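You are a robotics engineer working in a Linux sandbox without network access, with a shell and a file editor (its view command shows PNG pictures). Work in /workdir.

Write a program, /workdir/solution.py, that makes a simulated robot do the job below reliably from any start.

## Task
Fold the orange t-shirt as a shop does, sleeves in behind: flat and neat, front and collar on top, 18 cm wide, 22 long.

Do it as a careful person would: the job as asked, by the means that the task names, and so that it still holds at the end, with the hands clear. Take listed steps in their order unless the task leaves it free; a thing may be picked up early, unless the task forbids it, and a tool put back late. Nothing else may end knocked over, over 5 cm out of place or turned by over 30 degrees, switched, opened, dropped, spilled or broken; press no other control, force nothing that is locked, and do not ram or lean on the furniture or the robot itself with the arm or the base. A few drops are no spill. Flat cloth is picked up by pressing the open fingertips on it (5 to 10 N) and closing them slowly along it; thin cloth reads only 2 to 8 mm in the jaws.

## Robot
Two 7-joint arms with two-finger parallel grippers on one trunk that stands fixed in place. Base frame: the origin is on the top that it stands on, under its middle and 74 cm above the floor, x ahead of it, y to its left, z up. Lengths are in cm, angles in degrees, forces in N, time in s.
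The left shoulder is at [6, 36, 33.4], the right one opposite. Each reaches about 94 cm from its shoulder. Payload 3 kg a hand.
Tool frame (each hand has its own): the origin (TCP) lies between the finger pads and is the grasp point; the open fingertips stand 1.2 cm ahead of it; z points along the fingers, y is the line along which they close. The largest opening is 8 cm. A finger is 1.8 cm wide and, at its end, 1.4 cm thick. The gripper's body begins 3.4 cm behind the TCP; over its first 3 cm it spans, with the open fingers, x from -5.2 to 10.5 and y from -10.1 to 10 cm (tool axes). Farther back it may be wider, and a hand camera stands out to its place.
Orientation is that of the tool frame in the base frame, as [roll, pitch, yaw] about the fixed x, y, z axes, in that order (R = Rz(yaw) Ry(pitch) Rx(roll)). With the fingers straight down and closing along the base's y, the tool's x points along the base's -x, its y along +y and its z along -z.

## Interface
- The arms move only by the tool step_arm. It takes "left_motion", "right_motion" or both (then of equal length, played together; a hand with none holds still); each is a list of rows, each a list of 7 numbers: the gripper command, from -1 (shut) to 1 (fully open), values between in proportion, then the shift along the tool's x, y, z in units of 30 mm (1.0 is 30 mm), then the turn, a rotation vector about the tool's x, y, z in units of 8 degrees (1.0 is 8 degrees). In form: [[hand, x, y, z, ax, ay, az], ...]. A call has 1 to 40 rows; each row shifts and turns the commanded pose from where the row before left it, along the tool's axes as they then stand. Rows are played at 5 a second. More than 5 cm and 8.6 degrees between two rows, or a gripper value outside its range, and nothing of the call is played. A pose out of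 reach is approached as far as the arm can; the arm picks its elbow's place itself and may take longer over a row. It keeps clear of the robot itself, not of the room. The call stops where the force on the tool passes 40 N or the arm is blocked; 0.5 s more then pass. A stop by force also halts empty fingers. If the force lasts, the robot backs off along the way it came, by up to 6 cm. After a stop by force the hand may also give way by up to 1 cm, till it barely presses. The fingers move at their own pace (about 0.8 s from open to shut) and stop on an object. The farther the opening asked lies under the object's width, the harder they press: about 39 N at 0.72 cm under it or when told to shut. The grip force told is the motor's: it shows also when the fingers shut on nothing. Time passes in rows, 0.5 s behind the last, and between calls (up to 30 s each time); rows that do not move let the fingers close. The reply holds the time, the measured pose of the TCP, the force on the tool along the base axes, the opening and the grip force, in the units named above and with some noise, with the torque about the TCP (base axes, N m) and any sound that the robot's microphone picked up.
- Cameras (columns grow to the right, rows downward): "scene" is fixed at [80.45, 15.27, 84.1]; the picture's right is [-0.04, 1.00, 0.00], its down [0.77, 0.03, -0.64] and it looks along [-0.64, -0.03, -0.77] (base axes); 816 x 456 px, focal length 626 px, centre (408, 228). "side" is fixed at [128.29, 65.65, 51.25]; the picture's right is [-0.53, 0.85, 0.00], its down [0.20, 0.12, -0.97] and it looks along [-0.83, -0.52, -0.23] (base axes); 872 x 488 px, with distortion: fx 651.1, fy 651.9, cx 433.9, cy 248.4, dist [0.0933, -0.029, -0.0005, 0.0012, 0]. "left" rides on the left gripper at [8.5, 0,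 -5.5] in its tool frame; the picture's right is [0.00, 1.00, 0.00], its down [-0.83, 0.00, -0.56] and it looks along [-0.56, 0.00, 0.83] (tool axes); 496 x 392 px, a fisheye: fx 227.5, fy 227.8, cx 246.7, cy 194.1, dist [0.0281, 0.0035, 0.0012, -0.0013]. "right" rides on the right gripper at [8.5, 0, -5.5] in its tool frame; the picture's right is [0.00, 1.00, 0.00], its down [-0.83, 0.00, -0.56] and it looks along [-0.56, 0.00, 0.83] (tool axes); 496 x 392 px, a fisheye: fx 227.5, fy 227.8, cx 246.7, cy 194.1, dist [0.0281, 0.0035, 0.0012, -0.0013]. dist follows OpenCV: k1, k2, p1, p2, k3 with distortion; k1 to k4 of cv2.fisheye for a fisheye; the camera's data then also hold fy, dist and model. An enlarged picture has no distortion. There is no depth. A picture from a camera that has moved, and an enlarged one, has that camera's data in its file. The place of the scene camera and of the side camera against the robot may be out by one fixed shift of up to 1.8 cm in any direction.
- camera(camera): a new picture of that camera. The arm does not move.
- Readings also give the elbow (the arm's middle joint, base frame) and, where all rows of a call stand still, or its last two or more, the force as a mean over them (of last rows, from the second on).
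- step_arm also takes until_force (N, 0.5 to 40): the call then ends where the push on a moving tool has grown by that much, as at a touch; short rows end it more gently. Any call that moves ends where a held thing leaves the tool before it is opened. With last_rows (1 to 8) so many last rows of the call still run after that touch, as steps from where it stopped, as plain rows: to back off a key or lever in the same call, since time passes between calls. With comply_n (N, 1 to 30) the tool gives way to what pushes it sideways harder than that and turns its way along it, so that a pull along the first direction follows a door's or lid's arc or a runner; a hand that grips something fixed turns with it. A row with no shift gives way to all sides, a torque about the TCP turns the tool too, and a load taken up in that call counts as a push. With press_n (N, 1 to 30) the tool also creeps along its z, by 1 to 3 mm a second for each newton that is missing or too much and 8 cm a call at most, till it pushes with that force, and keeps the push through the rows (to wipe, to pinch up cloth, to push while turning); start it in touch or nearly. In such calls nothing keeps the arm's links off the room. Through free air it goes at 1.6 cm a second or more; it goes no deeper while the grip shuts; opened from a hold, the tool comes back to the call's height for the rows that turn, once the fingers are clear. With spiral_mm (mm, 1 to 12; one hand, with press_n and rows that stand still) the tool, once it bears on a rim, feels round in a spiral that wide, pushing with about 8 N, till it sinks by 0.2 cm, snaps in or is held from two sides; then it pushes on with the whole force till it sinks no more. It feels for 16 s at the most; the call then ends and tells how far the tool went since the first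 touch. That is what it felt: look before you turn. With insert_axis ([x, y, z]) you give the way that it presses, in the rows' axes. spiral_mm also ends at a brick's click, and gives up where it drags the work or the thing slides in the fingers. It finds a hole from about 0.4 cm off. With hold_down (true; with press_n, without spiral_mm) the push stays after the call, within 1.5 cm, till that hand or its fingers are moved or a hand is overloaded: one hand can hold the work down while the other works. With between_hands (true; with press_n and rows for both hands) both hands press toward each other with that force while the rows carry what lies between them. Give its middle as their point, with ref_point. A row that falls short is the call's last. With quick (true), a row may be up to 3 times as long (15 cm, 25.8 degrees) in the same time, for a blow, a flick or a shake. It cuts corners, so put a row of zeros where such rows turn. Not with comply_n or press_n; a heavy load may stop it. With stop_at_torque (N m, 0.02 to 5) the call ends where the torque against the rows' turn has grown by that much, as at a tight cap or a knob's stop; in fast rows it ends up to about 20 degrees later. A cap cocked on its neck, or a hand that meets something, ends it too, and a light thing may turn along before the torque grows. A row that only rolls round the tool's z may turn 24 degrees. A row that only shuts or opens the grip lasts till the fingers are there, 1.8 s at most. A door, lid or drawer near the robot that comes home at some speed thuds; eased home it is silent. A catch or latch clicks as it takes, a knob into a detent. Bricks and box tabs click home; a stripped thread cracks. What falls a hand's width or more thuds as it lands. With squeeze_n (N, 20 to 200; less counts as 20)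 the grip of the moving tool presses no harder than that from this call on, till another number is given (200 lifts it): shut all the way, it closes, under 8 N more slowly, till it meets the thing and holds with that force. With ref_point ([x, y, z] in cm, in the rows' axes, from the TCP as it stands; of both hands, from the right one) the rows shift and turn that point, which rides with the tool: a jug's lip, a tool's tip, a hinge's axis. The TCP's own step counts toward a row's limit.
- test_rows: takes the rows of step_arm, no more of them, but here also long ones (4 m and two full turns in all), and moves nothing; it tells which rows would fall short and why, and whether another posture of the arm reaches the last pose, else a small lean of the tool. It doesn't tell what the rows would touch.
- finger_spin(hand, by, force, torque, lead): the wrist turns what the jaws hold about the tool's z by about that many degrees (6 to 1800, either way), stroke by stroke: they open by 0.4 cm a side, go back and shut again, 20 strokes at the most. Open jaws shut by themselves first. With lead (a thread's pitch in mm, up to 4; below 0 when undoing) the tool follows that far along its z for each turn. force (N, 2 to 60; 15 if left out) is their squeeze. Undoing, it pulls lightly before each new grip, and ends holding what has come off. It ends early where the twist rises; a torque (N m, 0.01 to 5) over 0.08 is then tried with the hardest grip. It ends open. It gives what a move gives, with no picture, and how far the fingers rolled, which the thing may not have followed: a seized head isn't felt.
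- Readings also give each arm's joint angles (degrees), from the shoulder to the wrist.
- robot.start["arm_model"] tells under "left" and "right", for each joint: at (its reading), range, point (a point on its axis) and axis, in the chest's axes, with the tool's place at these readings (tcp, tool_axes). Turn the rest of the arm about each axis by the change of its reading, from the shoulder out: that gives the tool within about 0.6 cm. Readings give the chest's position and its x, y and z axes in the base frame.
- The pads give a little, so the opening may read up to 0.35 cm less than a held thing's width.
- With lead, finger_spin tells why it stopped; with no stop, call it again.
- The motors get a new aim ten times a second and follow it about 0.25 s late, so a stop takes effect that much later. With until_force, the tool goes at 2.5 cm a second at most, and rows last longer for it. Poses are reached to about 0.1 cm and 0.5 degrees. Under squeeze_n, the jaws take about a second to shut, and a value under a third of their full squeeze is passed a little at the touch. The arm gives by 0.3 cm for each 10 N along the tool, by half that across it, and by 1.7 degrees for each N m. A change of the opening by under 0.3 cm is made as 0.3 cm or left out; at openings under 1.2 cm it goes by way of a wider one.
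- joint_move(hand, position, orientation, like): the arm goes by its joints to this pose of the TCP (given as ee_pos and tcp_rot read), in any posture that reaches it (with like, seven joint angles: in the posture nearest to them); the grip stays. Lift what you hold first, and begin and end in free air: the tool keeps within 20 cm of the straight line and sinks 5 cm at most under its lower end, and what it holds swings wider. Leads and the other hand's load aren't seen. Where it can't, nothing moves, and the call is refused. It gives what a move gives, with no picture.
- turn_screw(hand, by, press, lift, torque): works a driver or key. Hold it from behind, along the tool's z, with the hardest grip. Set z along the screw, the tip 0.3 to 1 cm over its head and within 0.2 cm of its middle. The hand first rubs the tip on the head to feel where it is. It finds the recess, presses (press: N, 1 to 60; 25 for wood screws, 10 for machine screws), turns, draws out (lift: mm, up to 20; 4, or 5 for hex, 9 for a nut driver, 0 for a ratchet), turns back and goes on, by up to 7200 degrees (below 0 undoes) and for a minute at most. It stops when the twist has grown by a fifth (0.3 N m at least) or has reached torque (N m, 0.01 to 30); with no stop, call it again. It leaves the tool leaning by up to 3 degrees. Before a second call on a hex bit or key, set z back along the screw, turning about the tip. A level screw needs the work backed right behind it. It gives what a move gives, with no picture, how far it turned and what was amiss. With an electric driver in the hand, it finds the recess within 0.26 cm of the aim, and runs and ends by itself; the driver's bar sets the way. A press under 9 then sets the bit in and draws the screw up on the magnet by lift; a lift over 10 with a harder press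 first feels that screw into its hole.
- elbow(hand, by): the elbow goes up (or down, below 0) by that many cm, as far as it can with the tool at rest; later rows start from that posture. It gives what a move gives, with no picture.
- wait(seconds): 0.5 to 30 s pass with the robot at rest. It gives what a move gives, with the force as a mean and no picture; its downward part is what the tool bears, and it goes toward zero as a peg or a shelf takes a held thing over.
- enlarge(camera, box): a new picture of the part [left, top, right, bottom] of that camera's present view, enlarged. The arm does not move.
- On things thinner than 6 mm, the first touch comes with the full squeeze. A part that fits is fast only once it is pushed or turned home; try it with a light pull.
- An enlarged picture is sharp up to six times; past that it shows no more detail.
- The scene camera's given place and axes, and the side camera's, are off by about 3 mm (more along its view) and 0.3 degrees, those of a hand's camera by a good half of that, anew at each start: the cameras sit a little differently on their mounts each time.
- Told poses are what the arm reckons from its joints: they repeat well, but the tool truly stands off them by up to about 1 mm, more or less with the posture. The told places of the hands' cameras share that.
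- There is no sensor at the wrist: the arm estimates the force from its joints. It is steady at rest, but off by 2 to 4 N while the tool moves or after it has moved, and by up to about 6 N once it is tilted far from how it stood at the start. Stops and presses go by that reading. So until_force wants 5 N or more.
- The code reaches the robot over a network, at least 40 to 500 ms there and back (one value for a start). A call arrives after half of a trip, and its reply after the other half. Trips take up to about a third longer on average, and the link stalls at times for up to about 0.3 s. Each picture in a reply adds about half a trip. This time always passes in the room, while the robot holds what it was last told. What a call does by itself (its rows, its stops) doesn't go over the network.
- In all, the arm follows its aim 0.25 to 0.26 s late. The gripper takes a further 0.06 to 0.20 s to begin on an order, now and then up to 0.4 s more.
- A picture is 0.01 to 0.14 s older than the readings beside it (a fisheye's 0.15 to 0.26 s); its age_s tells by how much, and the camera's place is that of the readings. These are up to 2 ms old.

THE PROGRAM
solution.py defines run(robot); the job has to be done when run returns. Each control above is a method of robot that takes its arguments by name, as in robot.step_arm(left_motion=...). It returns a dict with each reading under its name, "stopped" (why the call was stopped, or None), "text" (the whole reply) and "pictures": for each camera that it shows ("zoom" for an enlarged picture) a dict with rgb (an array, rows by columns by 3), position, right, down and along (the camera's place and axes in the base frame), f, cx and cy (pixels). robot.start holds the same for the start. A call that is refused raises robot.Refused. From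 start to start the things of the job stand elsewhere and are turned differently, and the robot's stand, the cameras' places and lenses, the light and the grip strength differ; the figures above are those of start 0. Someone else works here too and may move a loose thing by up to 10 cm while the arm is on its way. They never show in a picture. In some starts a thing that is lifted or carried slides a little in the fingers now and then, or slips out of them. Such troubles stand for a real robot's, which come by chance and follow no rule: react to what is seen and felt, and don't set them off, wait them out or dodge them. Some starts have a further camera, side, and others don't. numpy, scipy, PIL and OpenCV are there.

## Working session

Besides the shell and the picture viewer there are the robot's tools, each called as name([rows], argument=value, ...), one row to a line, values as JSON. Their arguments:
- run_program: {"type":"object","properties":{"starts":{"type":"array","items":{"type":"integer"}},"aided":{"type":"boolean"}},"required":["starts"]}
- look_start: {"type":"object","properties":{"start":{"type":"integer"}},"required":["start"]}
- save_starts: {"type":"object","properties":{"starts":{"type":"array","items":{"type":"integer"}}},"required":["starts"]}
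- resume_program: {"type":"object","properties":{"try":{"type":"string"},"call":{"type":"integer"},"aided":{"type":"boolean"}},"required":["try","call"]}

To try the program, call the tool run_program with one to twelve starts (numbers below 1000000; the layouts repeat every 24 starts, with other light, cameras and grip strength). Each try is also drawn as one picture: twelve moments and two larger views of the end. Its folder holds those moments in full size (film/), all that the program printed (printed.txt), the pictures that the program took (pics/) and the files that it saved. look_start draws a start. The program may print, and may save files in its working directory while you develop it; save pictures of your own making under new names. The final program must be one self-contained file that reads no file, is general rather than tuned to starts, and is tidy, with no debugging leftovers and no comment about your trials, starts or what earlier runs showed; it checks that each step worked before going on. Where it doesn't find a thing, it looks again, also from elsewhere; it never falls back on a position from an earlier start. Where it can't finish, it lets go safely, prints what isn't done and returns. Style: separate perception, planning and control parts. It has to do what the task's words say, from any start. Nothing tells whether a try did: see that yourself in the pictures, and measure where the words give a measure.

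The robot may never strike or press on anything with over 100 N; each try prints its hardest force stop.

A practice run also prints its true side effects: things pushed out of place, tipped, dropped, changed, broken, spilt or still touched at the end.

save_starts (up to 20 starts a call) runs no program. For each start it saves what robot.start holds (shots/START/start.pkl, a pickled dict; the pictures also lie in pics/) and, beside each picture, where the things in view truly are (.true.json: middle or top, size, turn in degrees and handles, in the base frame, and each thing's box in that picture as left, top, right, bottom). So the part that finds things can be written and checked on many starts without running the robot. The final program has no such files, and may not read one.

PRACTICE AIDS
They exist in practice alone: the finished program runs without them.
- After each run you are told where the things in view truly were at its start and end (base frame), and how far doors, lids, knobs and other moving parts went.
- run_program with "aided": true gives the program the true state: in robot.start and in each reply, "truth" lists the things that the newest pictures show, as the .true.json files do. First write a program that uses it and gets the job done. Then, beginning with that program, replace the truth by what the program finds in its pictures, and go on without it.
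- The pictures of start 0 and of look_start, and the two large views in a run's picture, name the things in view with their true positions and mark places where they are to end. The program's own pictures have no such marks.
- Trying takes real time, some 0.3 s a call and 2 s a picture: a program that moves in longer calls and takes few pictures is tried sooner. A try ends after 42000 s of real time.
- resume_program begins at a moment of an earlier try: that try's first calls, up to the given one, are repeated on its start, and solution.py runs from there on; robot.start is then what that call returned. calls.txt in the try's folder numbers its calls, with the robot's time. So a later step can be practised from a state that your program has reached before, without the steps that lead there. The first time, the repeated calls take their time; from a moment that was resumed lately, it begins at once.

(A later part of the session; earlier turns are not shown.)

```bash
cd /workdir && ls && wc -l src/* && cat build.sh && cat dev/mkvar.py && cat dev/x10.py
```

```text
__pycache__
bak
build.sh
dev
pics
runs
shots
solution.py
src
start0
tmp
   72 src/a_base.py
   69 src/b_view.py
  225 src/c_scene.py
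  128 src/d_shirt.py
   48 src/e_arm.py
  160 src/f_motion.py
  118 src/g_strokes.py
  172 src/h_steps.py
  316 src/i_control.py
  166 src/j_job.py
 1474 total
#!/bin/sh
# build.sh [extra dev files]: joins src (and the dev files) into solution.py
cd /workdir; cat src/*.py "$@" > solution.py; python3 -m py_compile solution.py && wc -l solution.py
import pickle
def mkvar(path,variants,base,limit,last):
    V={tuple(pickle.load(open(f'/workdir/shots/{s}/start.pkl','rb'))['left_ee_pos'][:2]):v for s,v in variants.items()}
    open(path,'w').write(f'\nVAR = {V!r}\nBASE = {base!r}\nLIMIT, LAST_HANG = {limit}, {last}\n'); assert len(V)==len(variants)

class DevHands(Hands):
    def reach(self, spots, routes):
        t = time.time(); r = Hands.reach(self, spots, routes)
        log('reach', [s[0].point for s in spots], f'{time.time()-t:.0f}s', r and (r.sides, round(r.motion.cost), round(float(r.motion.breach), 2), [(p.point, round(bearing(p.closing)), round(p.cost), round(float(p.opening), 1)) for p in r.pinches], [r.motion.states[s][[1, -1]].ravel() for s in r.sides]))
        return r
    def stretch(self, limit, pace):
        w = Hands.stretch(self, limit, pace); log('NOTE width', None if w == limit else w, 'limit', limit)
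        return w
class DevJob(Job):
    def look(self, level=CLOTH_LEVEL):
        Job.look(self, level); sc = self.scene
        self.hands.robot.enlarge(camera='left', box=[106, 0, 386, 280]); log('LOOK', self.hands.robot.n, 'area', sc.area, 'edge', sc.edge, 'star', sc.print.sum() / 16)
    def step(self, spots, routes, carry):
        log('STEP', 'fold' if carry == self._sweep else 'hang', self.steps + 1)
        return Job.step(self, spots, routes, carry)
    def hang_by(self, corners):
        log('NOTE corners', corners.points.ravel(), corners.inward if corners.of_hem else None, not corners.face_up); return Job.hang_by(self, corners)
    def hang_once(self):
        if time.time() - T0 > LAST_HANG: raise Guard()
        Job.hang_once(self); sh = self.scene.star and find_shirt(self.scene)
        log('NOTE laid', sh and (round(float(self.scene.star.trueness), 2), round(float(sh.misfit(self.scene)), 2), sh.gaps(self.scene)), self.last.face_up)
    def report(self, name, b):
        t = self.hands.robot.truth or {}
        log('NOTE final', name, np.array([b.width, b.length, b.thickness]), round(100 * b.filled), 'off', round(float(b.off_centre), 1), 'z', t.get('top_z'), 'open', t.get('lies_open'), 'true', self.scene.star and round(float(self.scene.star.trueness), 2))
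        self.hands.close_up(self.views, self.scene.outline); return b
    def fold_sides(self): return self.report('strip', Job.fold_sides(self))
    def fold_in_half(self, strip):
        return self.report('packet', Job.fold_in_half(self, strip))
    def note(self, name, b):
        Job.look(self, 1.2); c = find_bounds(self.scene, b.up)
        log('NOTE', name, np.array([c.width, c.length, c.thickness]), round(100 * c.filled), (self.hands.robot.truth or {}).get('top_z')); self.hands.close_up(self.views, self.scene.outline); return c
    def pat(self, b, done):
        h = self.hands; S = b.summit; score = (norm(S[::4, None] - S[None, ::4]) < 3).sum(1) * np.min([norm(S[::4] - d).clip(0, 5) for d in done + [np.zeros(2)]], 0); p = S[::4][np.argmax(score)]; done.append(p)
        r = Hands.reach(h, [[Pinch(w, 4, 1.0, point=p, opening=PAT) for w in (b.up, left_of(b.up))]], lambda P: [[Via(np.array([at(p, 8)]))]])
        if not r: return b
        try: h.hover(r); h.press(r)
        except Trouble as t: log('pat', t)
        h.release(PAT, rise=3.0); log('NOTE pat at', (p - self.scene.centre) @ np.array([left_of(b.up), b.up]).T)
        return self.note('patted', b)
    def pats(self, b):
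        self.hands.robot.wait(seconds=8); b = self.note('waited', b); done = []
        for _ in range(3): b = self.pat(b, done)
def run(robot):
    global JOB, print
    k = min(VAR, key=lambda k: norm(np.subtract(k, robot.start['left_ee_pos'][:2]))); globals().update(BASE); globals().update(VAR[k]); log('VARIANT', VAR[k])
    print = lambda *a: log('TROUBLE', *a)
    try:
        JOB = job = DevJob(Logged(robot, LIMIT)); job.hands.__class__ = DevHands
        b = job.finish(); log('NOTE done', b)
        if PAT: job.pats(b)
    except Guard: log('GUARD')
    except Exception: log(traceback.format_exc())
```

```bash
cd /workdir && cat src/a_base.py src/b_view.py src/c_scene.py
```

```text
"""Fold a crumpled t-shirt the way a shop does, with two arms."""
import contextlib
import itertools
import time
from dataclasses import dataclass, replace
from functools import partial

import cv2
import numpy as np
from scipy import ndimage
from scipy.spatial.transform import Rotation as Rot

SIDES = ("left", "right")
SIGN = {"left": 1.0, "right": -1.0}
OTHER = {"left": "right", "right": "left"}
UP = np.array([0.0, 0.0, 1.0])


class Trouble(Exception):
    """A step could not be planned, or did not go as planned."""


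class Lost(Trouble):
    """The fingers did not get the cloth, or did not keep it."""


class GiveUp(Exception):
    """The job cannot be finished."""


def norm(v):
    return np.linalg.norm(v, axis=-1)


def unit(v):
    v = np.asarray(v, float)
    return v / (norm(v)[..., None] + 1e-12)


def at(xy, z):
    return np.array([xy[0], xy[1], z], float)


def bearing(v):
    return float(np.degrees(np.arctan2(v[1], v[0])))


def toward(degrees):
    a = np.radians(degrees)
    return np.stack([np.cos(a), np.sin(a)], -1)


def left_of(v):
    v = np.asarray(v, float)
    return np.stack([-v[..., 1], v[..., 0]], -1)


def wrap(degrees, period=360.0):
    return (degrees + period / 2) % period - period / 2


def turn(rotvec):
    v = np.asarray(rotvec, float)
    return Rot.from_rotvec(v.reshape(-1, 3)).as_matrix().reshape(*v.shape, 3)


def turn_between(start, end):
    """Rotation vectors, in base axes, that take the orientations `start` to `end`."""
    m = end @ np.swapaxes(start, -1, -2)
    return Rot.from_matrix(m.reshape(-1, 3, 3)).as_rotvec().reshape(m.shape[:-1])


class View:
    """A picture with its camera: maps between pixels and the base frame. An enlarged one is part of a `whole`."""

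    def __init__(self, pic, whole=None):
        self.whole = whole or self
        self.rgb = np.ascontiguousarray(pic["rgb"], dtype=np.uint8)
        self.pos = np.array(pic["position"], float)
        self.axes = np.array([pic["right"], pic["down"], pic["along"]], float)
        self.focal = np.array([pic["f"], pic.get("fy") or pic["f"]], float)
        self.centre = np.array([pic["cx"], pic["cy"]], float)
        self.model = pic.get("model")
        self.dist = np.array(pic["dist"], float) if self.model else None

    def project(self, pts):
        """Pixels of base-frame points, and which of them fall inside the picture."""
        c = (np.asarray(pts, float) - self.pos) @ self.axes.T
        if self.model == "fisheye":
            r = np.hypot(c[..., 0], c[..., 1]) + 1e-9
            t = np.arctan2(r, c[..., 2])
            xy = c[..., :2] * (t * np.polyval([*self.dist[::-1], 1], t * t) / r)[..., None]
            ok = t < 1.12
        else:
            xy = c[..., :2] / np.maximum(c[..., 2:], 1e-3)
            r2 = (xy ** 2).sum(-1)
            ok = (c[..., 2] > 0) & (r2 < (1.0 if self.model else 25.0))
            if self.model:
                xy = xy * (1 + self.dist[0] * r2 + self.dist[1] * r2 * r2)[..., None]
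        px = xy * self.focal + self.centre
        h, w = self.rgb.shape[:2]
        ok = ok & (px[..., 0] >= 0) & (px[..., 0] <= w - 1) & (px[..., 1] >= 0) & (px[..., 1] <= h - 1)
        return px, ok

    def behind_gripper(self, pts):
        """Which points the open fingers or the palm hide from their hand's camera."""
        x, y = np.moveaxis((self.whole.project(pts)[0] - self.whole.centre) / self.whole.focal, -1, 0)
        return (y > 0.55) | ((y > 0.22) & (np.abs(x) > 0.3))

    def box(self, xy, margin):
        """The part of the picture that shows these points of the table, with a margin round them."""
        around = (xy[:, None] + margin * toward(np.arange(0, 360, 45))).reshape(-1, 2)
        px, size = self.project(np.column_stack([around, np.zeros(len(around))]))[0], self.rgb.shape[1::-1]
        return np.clip([px.min(0), px.max(0)], 0, size).astype(int).ravel().tolist()

    def rays(self, px):
        """Unit directions, in the base frame, of the rays through these pixels."""
        xy = (np.asarray(px, float) - self.centre) / self.focal
        rd = np.hypot(xy[..., 0], xy[..., 1]) + 1e-9
        t = rd
        if self.model == "fisheye":
            for _ in range(6):
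                t = rd / np.polyval([*self.dist[::-1], 1], t * t)
        else:
            for _ in range(6 if self.model else 0):
                t = rd / (1 + self.dist[0] * t ** 2 + self.dist[1] * t ** 4)
            t = np.arctan(t)
        c = np.concatenate([xy * (np.sin(t) / rd)[..., None], np.cos(t)[..., None]], -1)
        return c @ self.axes

    def on_level(self, px, z=0.0):
        d = self.rays(px)
        return self.pos + d * ((z - self.pos[2]) / d[..., 2])[..., None]

    def sample(self, pts, image=None):
        px, ok = self.project(pts)
        px = np.clip(px, -9999, 9999).astype(np.float32)
        out = cv2.remap(self.rgb if image is None else image, px[..., 0], px[..., 1], cv2.INTER_LINEAR)
        return out, ok




CELL = 0.25
CORNER = np.array([-8.0, -48.0])
GRID = np.stack(np.meshgrid(np.arange(-8, 66, CELL), np.arange(-48, 48, CELL), indexing="ij"), -1)
CLOTH_LEVEL = 0.5
FARTHEST = 60.0


def lookup(image, xy):
    """Values of a table map at points of the table."""
    cells = (np.asarray(xy, float) - CORNER) / CELL
    values = ndimage.map_coordinates(image, cells.reshape(-1, 2).T, output=float, order=1, mode="nearest")
    return values.reshape(cells.shape[:-1])


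def morph(mask, operation, radius):
    disc = cv2.getStructuringElement(cv2.MORPH_ELLIPSE, (2 * round(radius / CELL) + 1,) * 2)
    return cv2.morphologyEx(mask.astype(np.uint8), operation, disc) > 0


def local_mean(values, where, radius):
    total, weight = (cv2.GaussianBlur(np.float32(m), (0, 0), radius / CELL) for m in (values * where, where))
    return total / (weight + 1e-3)


def largest_blob(mask):
    labels, count = ndimage.label(mask)
    return labels == 1 + np.argmax(np.bincount(labels.ravel())[1:]) if count else mask


def depth_map(mask):
    """Distance to the mask's outline, positive inside."""
    inside, outside = ndimage.distance_transform_edt(mask), ndimage.distance_transform_edt(~mask)
    return CELL * np.where(mask, inside - 0.5, 0.5 - outside)


def trace(mask):
    """Points round the mask's outline, one cell apart."""
    contours, _ = cv2.findContours(mask.astype(np.uint8), cv2.RETR_EXTERNAL, cv2.CHAIN_APPROX_NONE)
    ring = smoothed(contours[0][:, 0, ::-1] * CELL + CORNER, 0.2)
    ring = np.vstack([ring, ring[:1]])
    walked = np.r_[0, np.cumsum(norm(np.diff(ring, axis=0)))]
    return np.column_stack([np.interp(np.arange(0, walked[-1], CELL), walked, c) for c in ring.T])


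def smoothed(values, length, order=0):
    """Values along an outline, averaged over about that length."""
    return ndimage.gaussian_filter1d(np.asarray(values, float), length / CELL, axis=0, order=order, mode="wrap")


def stitch_contrast(view, outline, normals):
    """How dark a line runs beside each point of the outline, where hem, cuffs and collar have their stitches."""
    across = np.arange(-2.5, 4.5, 0.07)
    points = smoothed(outline, 0.75)[:, None] + across[:, None] * normals[:, None]
    points = np.dstack([points, np.full(points.shape[:2], CLOTH_LEVEL)])
    rgb, inside = view.sample(points, cv2.GaussianBlur(view.rgb.astype(np.float32), (0, 0), view.focal[0] / 900))
    seen = inside.all(1) & ~view.behind_gripper(points).any(1)
    if not seen.any():
        return np.zeros(len(outline))
    warmth = smoothed(np.log((rgb[..., 0] + 4) / (rgb[..., 2] + 4)), 0.25)
    split = (np.median(warmth[seen][:, across < -1]) + np.median(warmth[seen][:, across > 1])) / 2
    border = smoothed(np.argmin(np.cumsum((warmth[:, across < 1.7] > split) - 0.5, 1), 1), 0.25)
    rows, columns = np.mgrid[:len(outline), 11:31]
    light = ndimage.map_coordinates(np.log(rgb[..., :2].sum(-1) + 8), [rows, border[:, None] + columns], order=1)
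    light = smoothed(ndimage.gaussian_filter1d(light, 0.7), 0.4)
    dips = ndimage.maximum_filter1d(np.minimum(light[:, :-8], light[:, 8:]) - light[:, 4:-4], 3)
    return smoothed(np.clip(dips[:, 1:-1], -0.01, 0.07), 0.75).max(1) * seen


def height_map(views, mask):
    """Heights at which the weave and the wrinkles in two views agree best, and how well, for the cells of a mask."""
    def blur(image, length):
        return cv2.GaussianBlur(image, (0, 0), length / CELL)

    def pattern(view, light, z):
        laid = view.sample(np.dstack([GRID[box], np.full(mask[box].shape, z)]), light)[0]
        laid -= blur(laid, 0.8)
        return laid / np.sqrt(blur(laid ** 2, 0.8) + 2e-5)

    box, levels = ndimage.find_objects(mask.astype(int))[0], np.arange(0, 7.6, 0.1)
    lights = [np.log(cv2.GaussianBlur(view.rgb.astype(np.float32), (0, 0), 0.7).sum(-1) + 8) for view in views]
    matches = [np.prod([pattern(*both, z) for both in zip(views, lights)], 0) for z in levels]
    matches = ndimage.gaussian_filter(matches, (2, 1.5 / CELL, 1.5 / CELL))[:, mask[box]]
    return levels[matches.argmax(0)], matches.max(0)


class TableMap:
    """One hand camera's picture laid out on the table, with how much each cell is coloured like the cloth."""

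    def __init__(self, view, level=CLOTH_LEVEL):
        ground = np.dstack([GRID, np.full(GRID.shape[:2], level)])
        rgb, inside = view.sample(ground, cv2.GaussianBlur(view.rgb.astype(np.float32), (0, 0), 0.6))
        self.seen = inside & ~view.behind_gripper(ground)
        self.light = np.log(rgb + 4)
        warmth = self.light[..., 0] - self.light[..., 2]
        table, cloth = self._levels(warmth[self.seen & (np.abs(GRID - [25, 0]) < [16, 28]).all(-1)])
        self.warmth = (warmth - table) / max(cloth - table, 0.4)

    @staticmethod
    def _levels(warmth):
        """Typical warmth of the table and of the cloth."""
        low, high = np.percentile(warmth, [25, 97])
        for _ in range(6):
            split = (low + high) / 2
            low, high = np.median(warmth[warmth <= split]), np.median(warmth[warmth >= split])
        return low, high

    def edge(self):
        """How far ahead the table ends: there the hue changes all along a line."""
        bare = self.seen & (np.abs(GRID[..., 1]) < 36) & (self.warmth < 0.5)
        hue = self.light - self.light.mean(-1, keepdims=True)
        change, both = norm(hue[8:] - hue[:-8]), bare[8:] & bare[:-8]
        changed = (both & (change > 0.12)).sum(1) > 0.6 * both.sum(1) + 10
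        x = GRID[4:-4, 0, 0]
        found = x[changed & (x > 30) & (x < FARTHEST)]
        return found[found < found[0] + 2.1].mean() if len(found) else FARTHEST

    def cloth(self, edge):
        """Masks of the whole shirt and of the white print on its front."""
        on_table = self.seen & (GRID[..., 0] < edge - 0.5)
        bare = on_table & (self.warmth > -0.6) & ~morph(self.warmth > 0.55, cv2.MORPH_DILATE, 1.5)
        warmth = self.warmth - np.minimum(local_mean(self.warmth, bare, 5.0), 0.05)
        orange = largest_blob(morph(self.seen & (warmth > 0.5), cv2.MORPH_OPEN, 0.5))
        bright = self.light[..., 1] > local_mean(self.light[..., 1], orange, 2.0) + 0.25
        labels, _ = ndimage.label(on_table & bright & (warmth < -0.1))
        near, white = morph(orange, cv2.MORPH_DILATE, 1.25), np.zeros_like(orange)
        for blob in (labels == i for i in np.unique(labels[near]) if i):
            rim = blob & ~ndimage.binary_erosion(blob)
            white |= blob & (near[rim].mean() > 0.5)
        patch = morph(orange | white, cv2.MORPH_CLOSE, 0.75) & morph(white, cv2.MORPH_DILATE, 2.0)
        return ndimage.binary_fill_holes(orange | patch), white


@dataclass
class Star:
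    """The print on the shirt's front: its middle, the bearing of one of its five points, and how true its shape is."""
    middle: np.ndarray
    point: float
    trueness: float


def find_star(masks):
    """The star, from the views that show most of it; None if too little of it shows."""
    masks = np.array([largest_blob(mask) for mask in masks])
    cells = [GRID[mask] for mask in masks if mask.sum() > max(0.85 * masks.sum((1, 2)).max(), 15 / CELL ** 2)]
    if not cells:
        return None
    spokes = np.concatenate([(c - c.mean(0)) @ [1, 1j] for c in cells]) + 1e-9
    moment = (spokes ** 5 / np.abs(spokes) ** 2).sum() / (np.abs(spokes) ** 3).sum()
    return Star(np.mean([c.mean(0) for c in cells], 0), np.degrees(np.angle(moment)) / 5, abs(moment))


class Scene:
    """The shirt on the table, mapped from pictures taken from above."""

    def __init__(self, views, level=CLOTH_LEVEL, edge=FARTHEST):
        self.views, self.maps = views, [TableMap(view, level) for view in views]
        self.edge = edge if edge < FARTHEST else min(m.edge() for m in self.maps)
        masks, prints = np.swapaxes([m.cloth(self.edge) for m in self.maps], 0, 1)
        seen = np.array([m.seen for m in self.maps])
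        self.mask = largest_blob(morph((masks | ~seen).all(0) & masks.any(0), cv2.MORPH_OPEN, 0.5))
        self.print = prints.any(0) & self.mask
        self.star = find_star(prints & self.mask)
        self.face_up = self.print.sum() * CELL ** 2 > 10
        self.area = self.mask.sum() * CELL ** 2
        if self.area < 120:
            raise Trouble("the shirt is not in view")
        self.centre = GRID[self.mask].mean(0)
        self.depth = depth_map(self.mask)
        self.outline = trace(self.mask)
        normals = unit(left_of(smoothed(self.outline, 0.75, order=1)))
        self.normals = normals * np.sign(lookup(self.depth, self.outline + normals).mean())
        self.stitched = np.zeros(len(self.outline))

    def quarters(self):
        """The outline in four parts, each worth an enlarged picture."""
        halves = np.array_split(self.outline[np.argsort(self.outline[:, 1])], 2)
        return [part for half in halves for part in np.array_split(half[np.argsort(half[:, 0])], 2)]

    def read_stitches(self, views):
        """Note, from 0 to 1, where the outline is a stitched edge of the shirt rather than a fold."""
        contrast = np.max([stitch_contrast(view, self.outline, self.normals) for view in views], 0)
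        self.stitched = np.clip((contrast - 0.014) / 0.022, 0, 1)

    def between(self, first, second):
        """Indices of the outline along the shorter way from one index to another."""
        steps = int(wrap(second - first, len(self.outline)))
        return (first + np.sign(steps) * np.arange(abs(steps) + 1)) % len(self.outline)

    def stitched_beside(self, index, near, far):
        """How much of the outline is stitched before and after an index, between two distances from it."""
        steps = np.arange(near / CELL, far / CELL).astype(int)
        return self.stitched.take([index - steps, index + steps], mode="wrap").mean(1)

    def agrees(self, view, point):
        """Whether a newer picture shows the cloth round that point where it was."""
        now, distance = TableMap(view), norm(GRID - point)
        warmth = now.light[..., 0] - now.light[..., 2]
        around = now.seen & (distance < 11) & self.shows(GRID) & ~morph(self.print, cv2.MORPH_DILATE, 1.5)
        sight = [lookup(self.depth, GRID + (view.pos[:2] - GRID) * z / view.pos[2]) for z in range(8)]
        cloth, table = around & (self.depth > 1.0), around & (np.max(sight, 0) < -2.0)
        bare = now.seen & (distance < 25) & self.shows(GRID) & (np.max(sight, 0) < -2.0)
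        if not (cloth.any() and bare.any()):
            return True
        high, low = np.percentile(warmth[cloth], 60), np.percentile(warmth[table if table.sum() > 300 else bare], 40)
        changed = (distance < 6) & np.where(warmth > (high + low) / 2, table, cloth)
        return high - low > 0.25 and changed.sum() * CELL ** 2 < 8

    def shows(self, points):
        """Which points lie on the table, where cloth would be seen."""
        return points[..., 0] < self.edge - 0.5

    def bluntness(self, points, radius=4.0):
        """What part of a ring round each point is covered by cloth."""
        ring = np.asarray(points)[..., None, :] + radius * toward(np.arange(0, 360, 6))
        return np.clip(lookup(self.depth, ring) + 0.5, 0, 1).mean(-1)

    def tips(self):
        """Indices at which the outline juts out, sharpest first."""
        bluntness, found = (self.bluntness(self.outline) + self.bluntness(self.outline, 2.0)) / 2, []
        for i in np.argsort(bluntness):
            if bluntness[i] < 0.45 and (norm(self.outline[found] - self.outline[i]) > 4.5).all():
                found.append(i)
        return found
```

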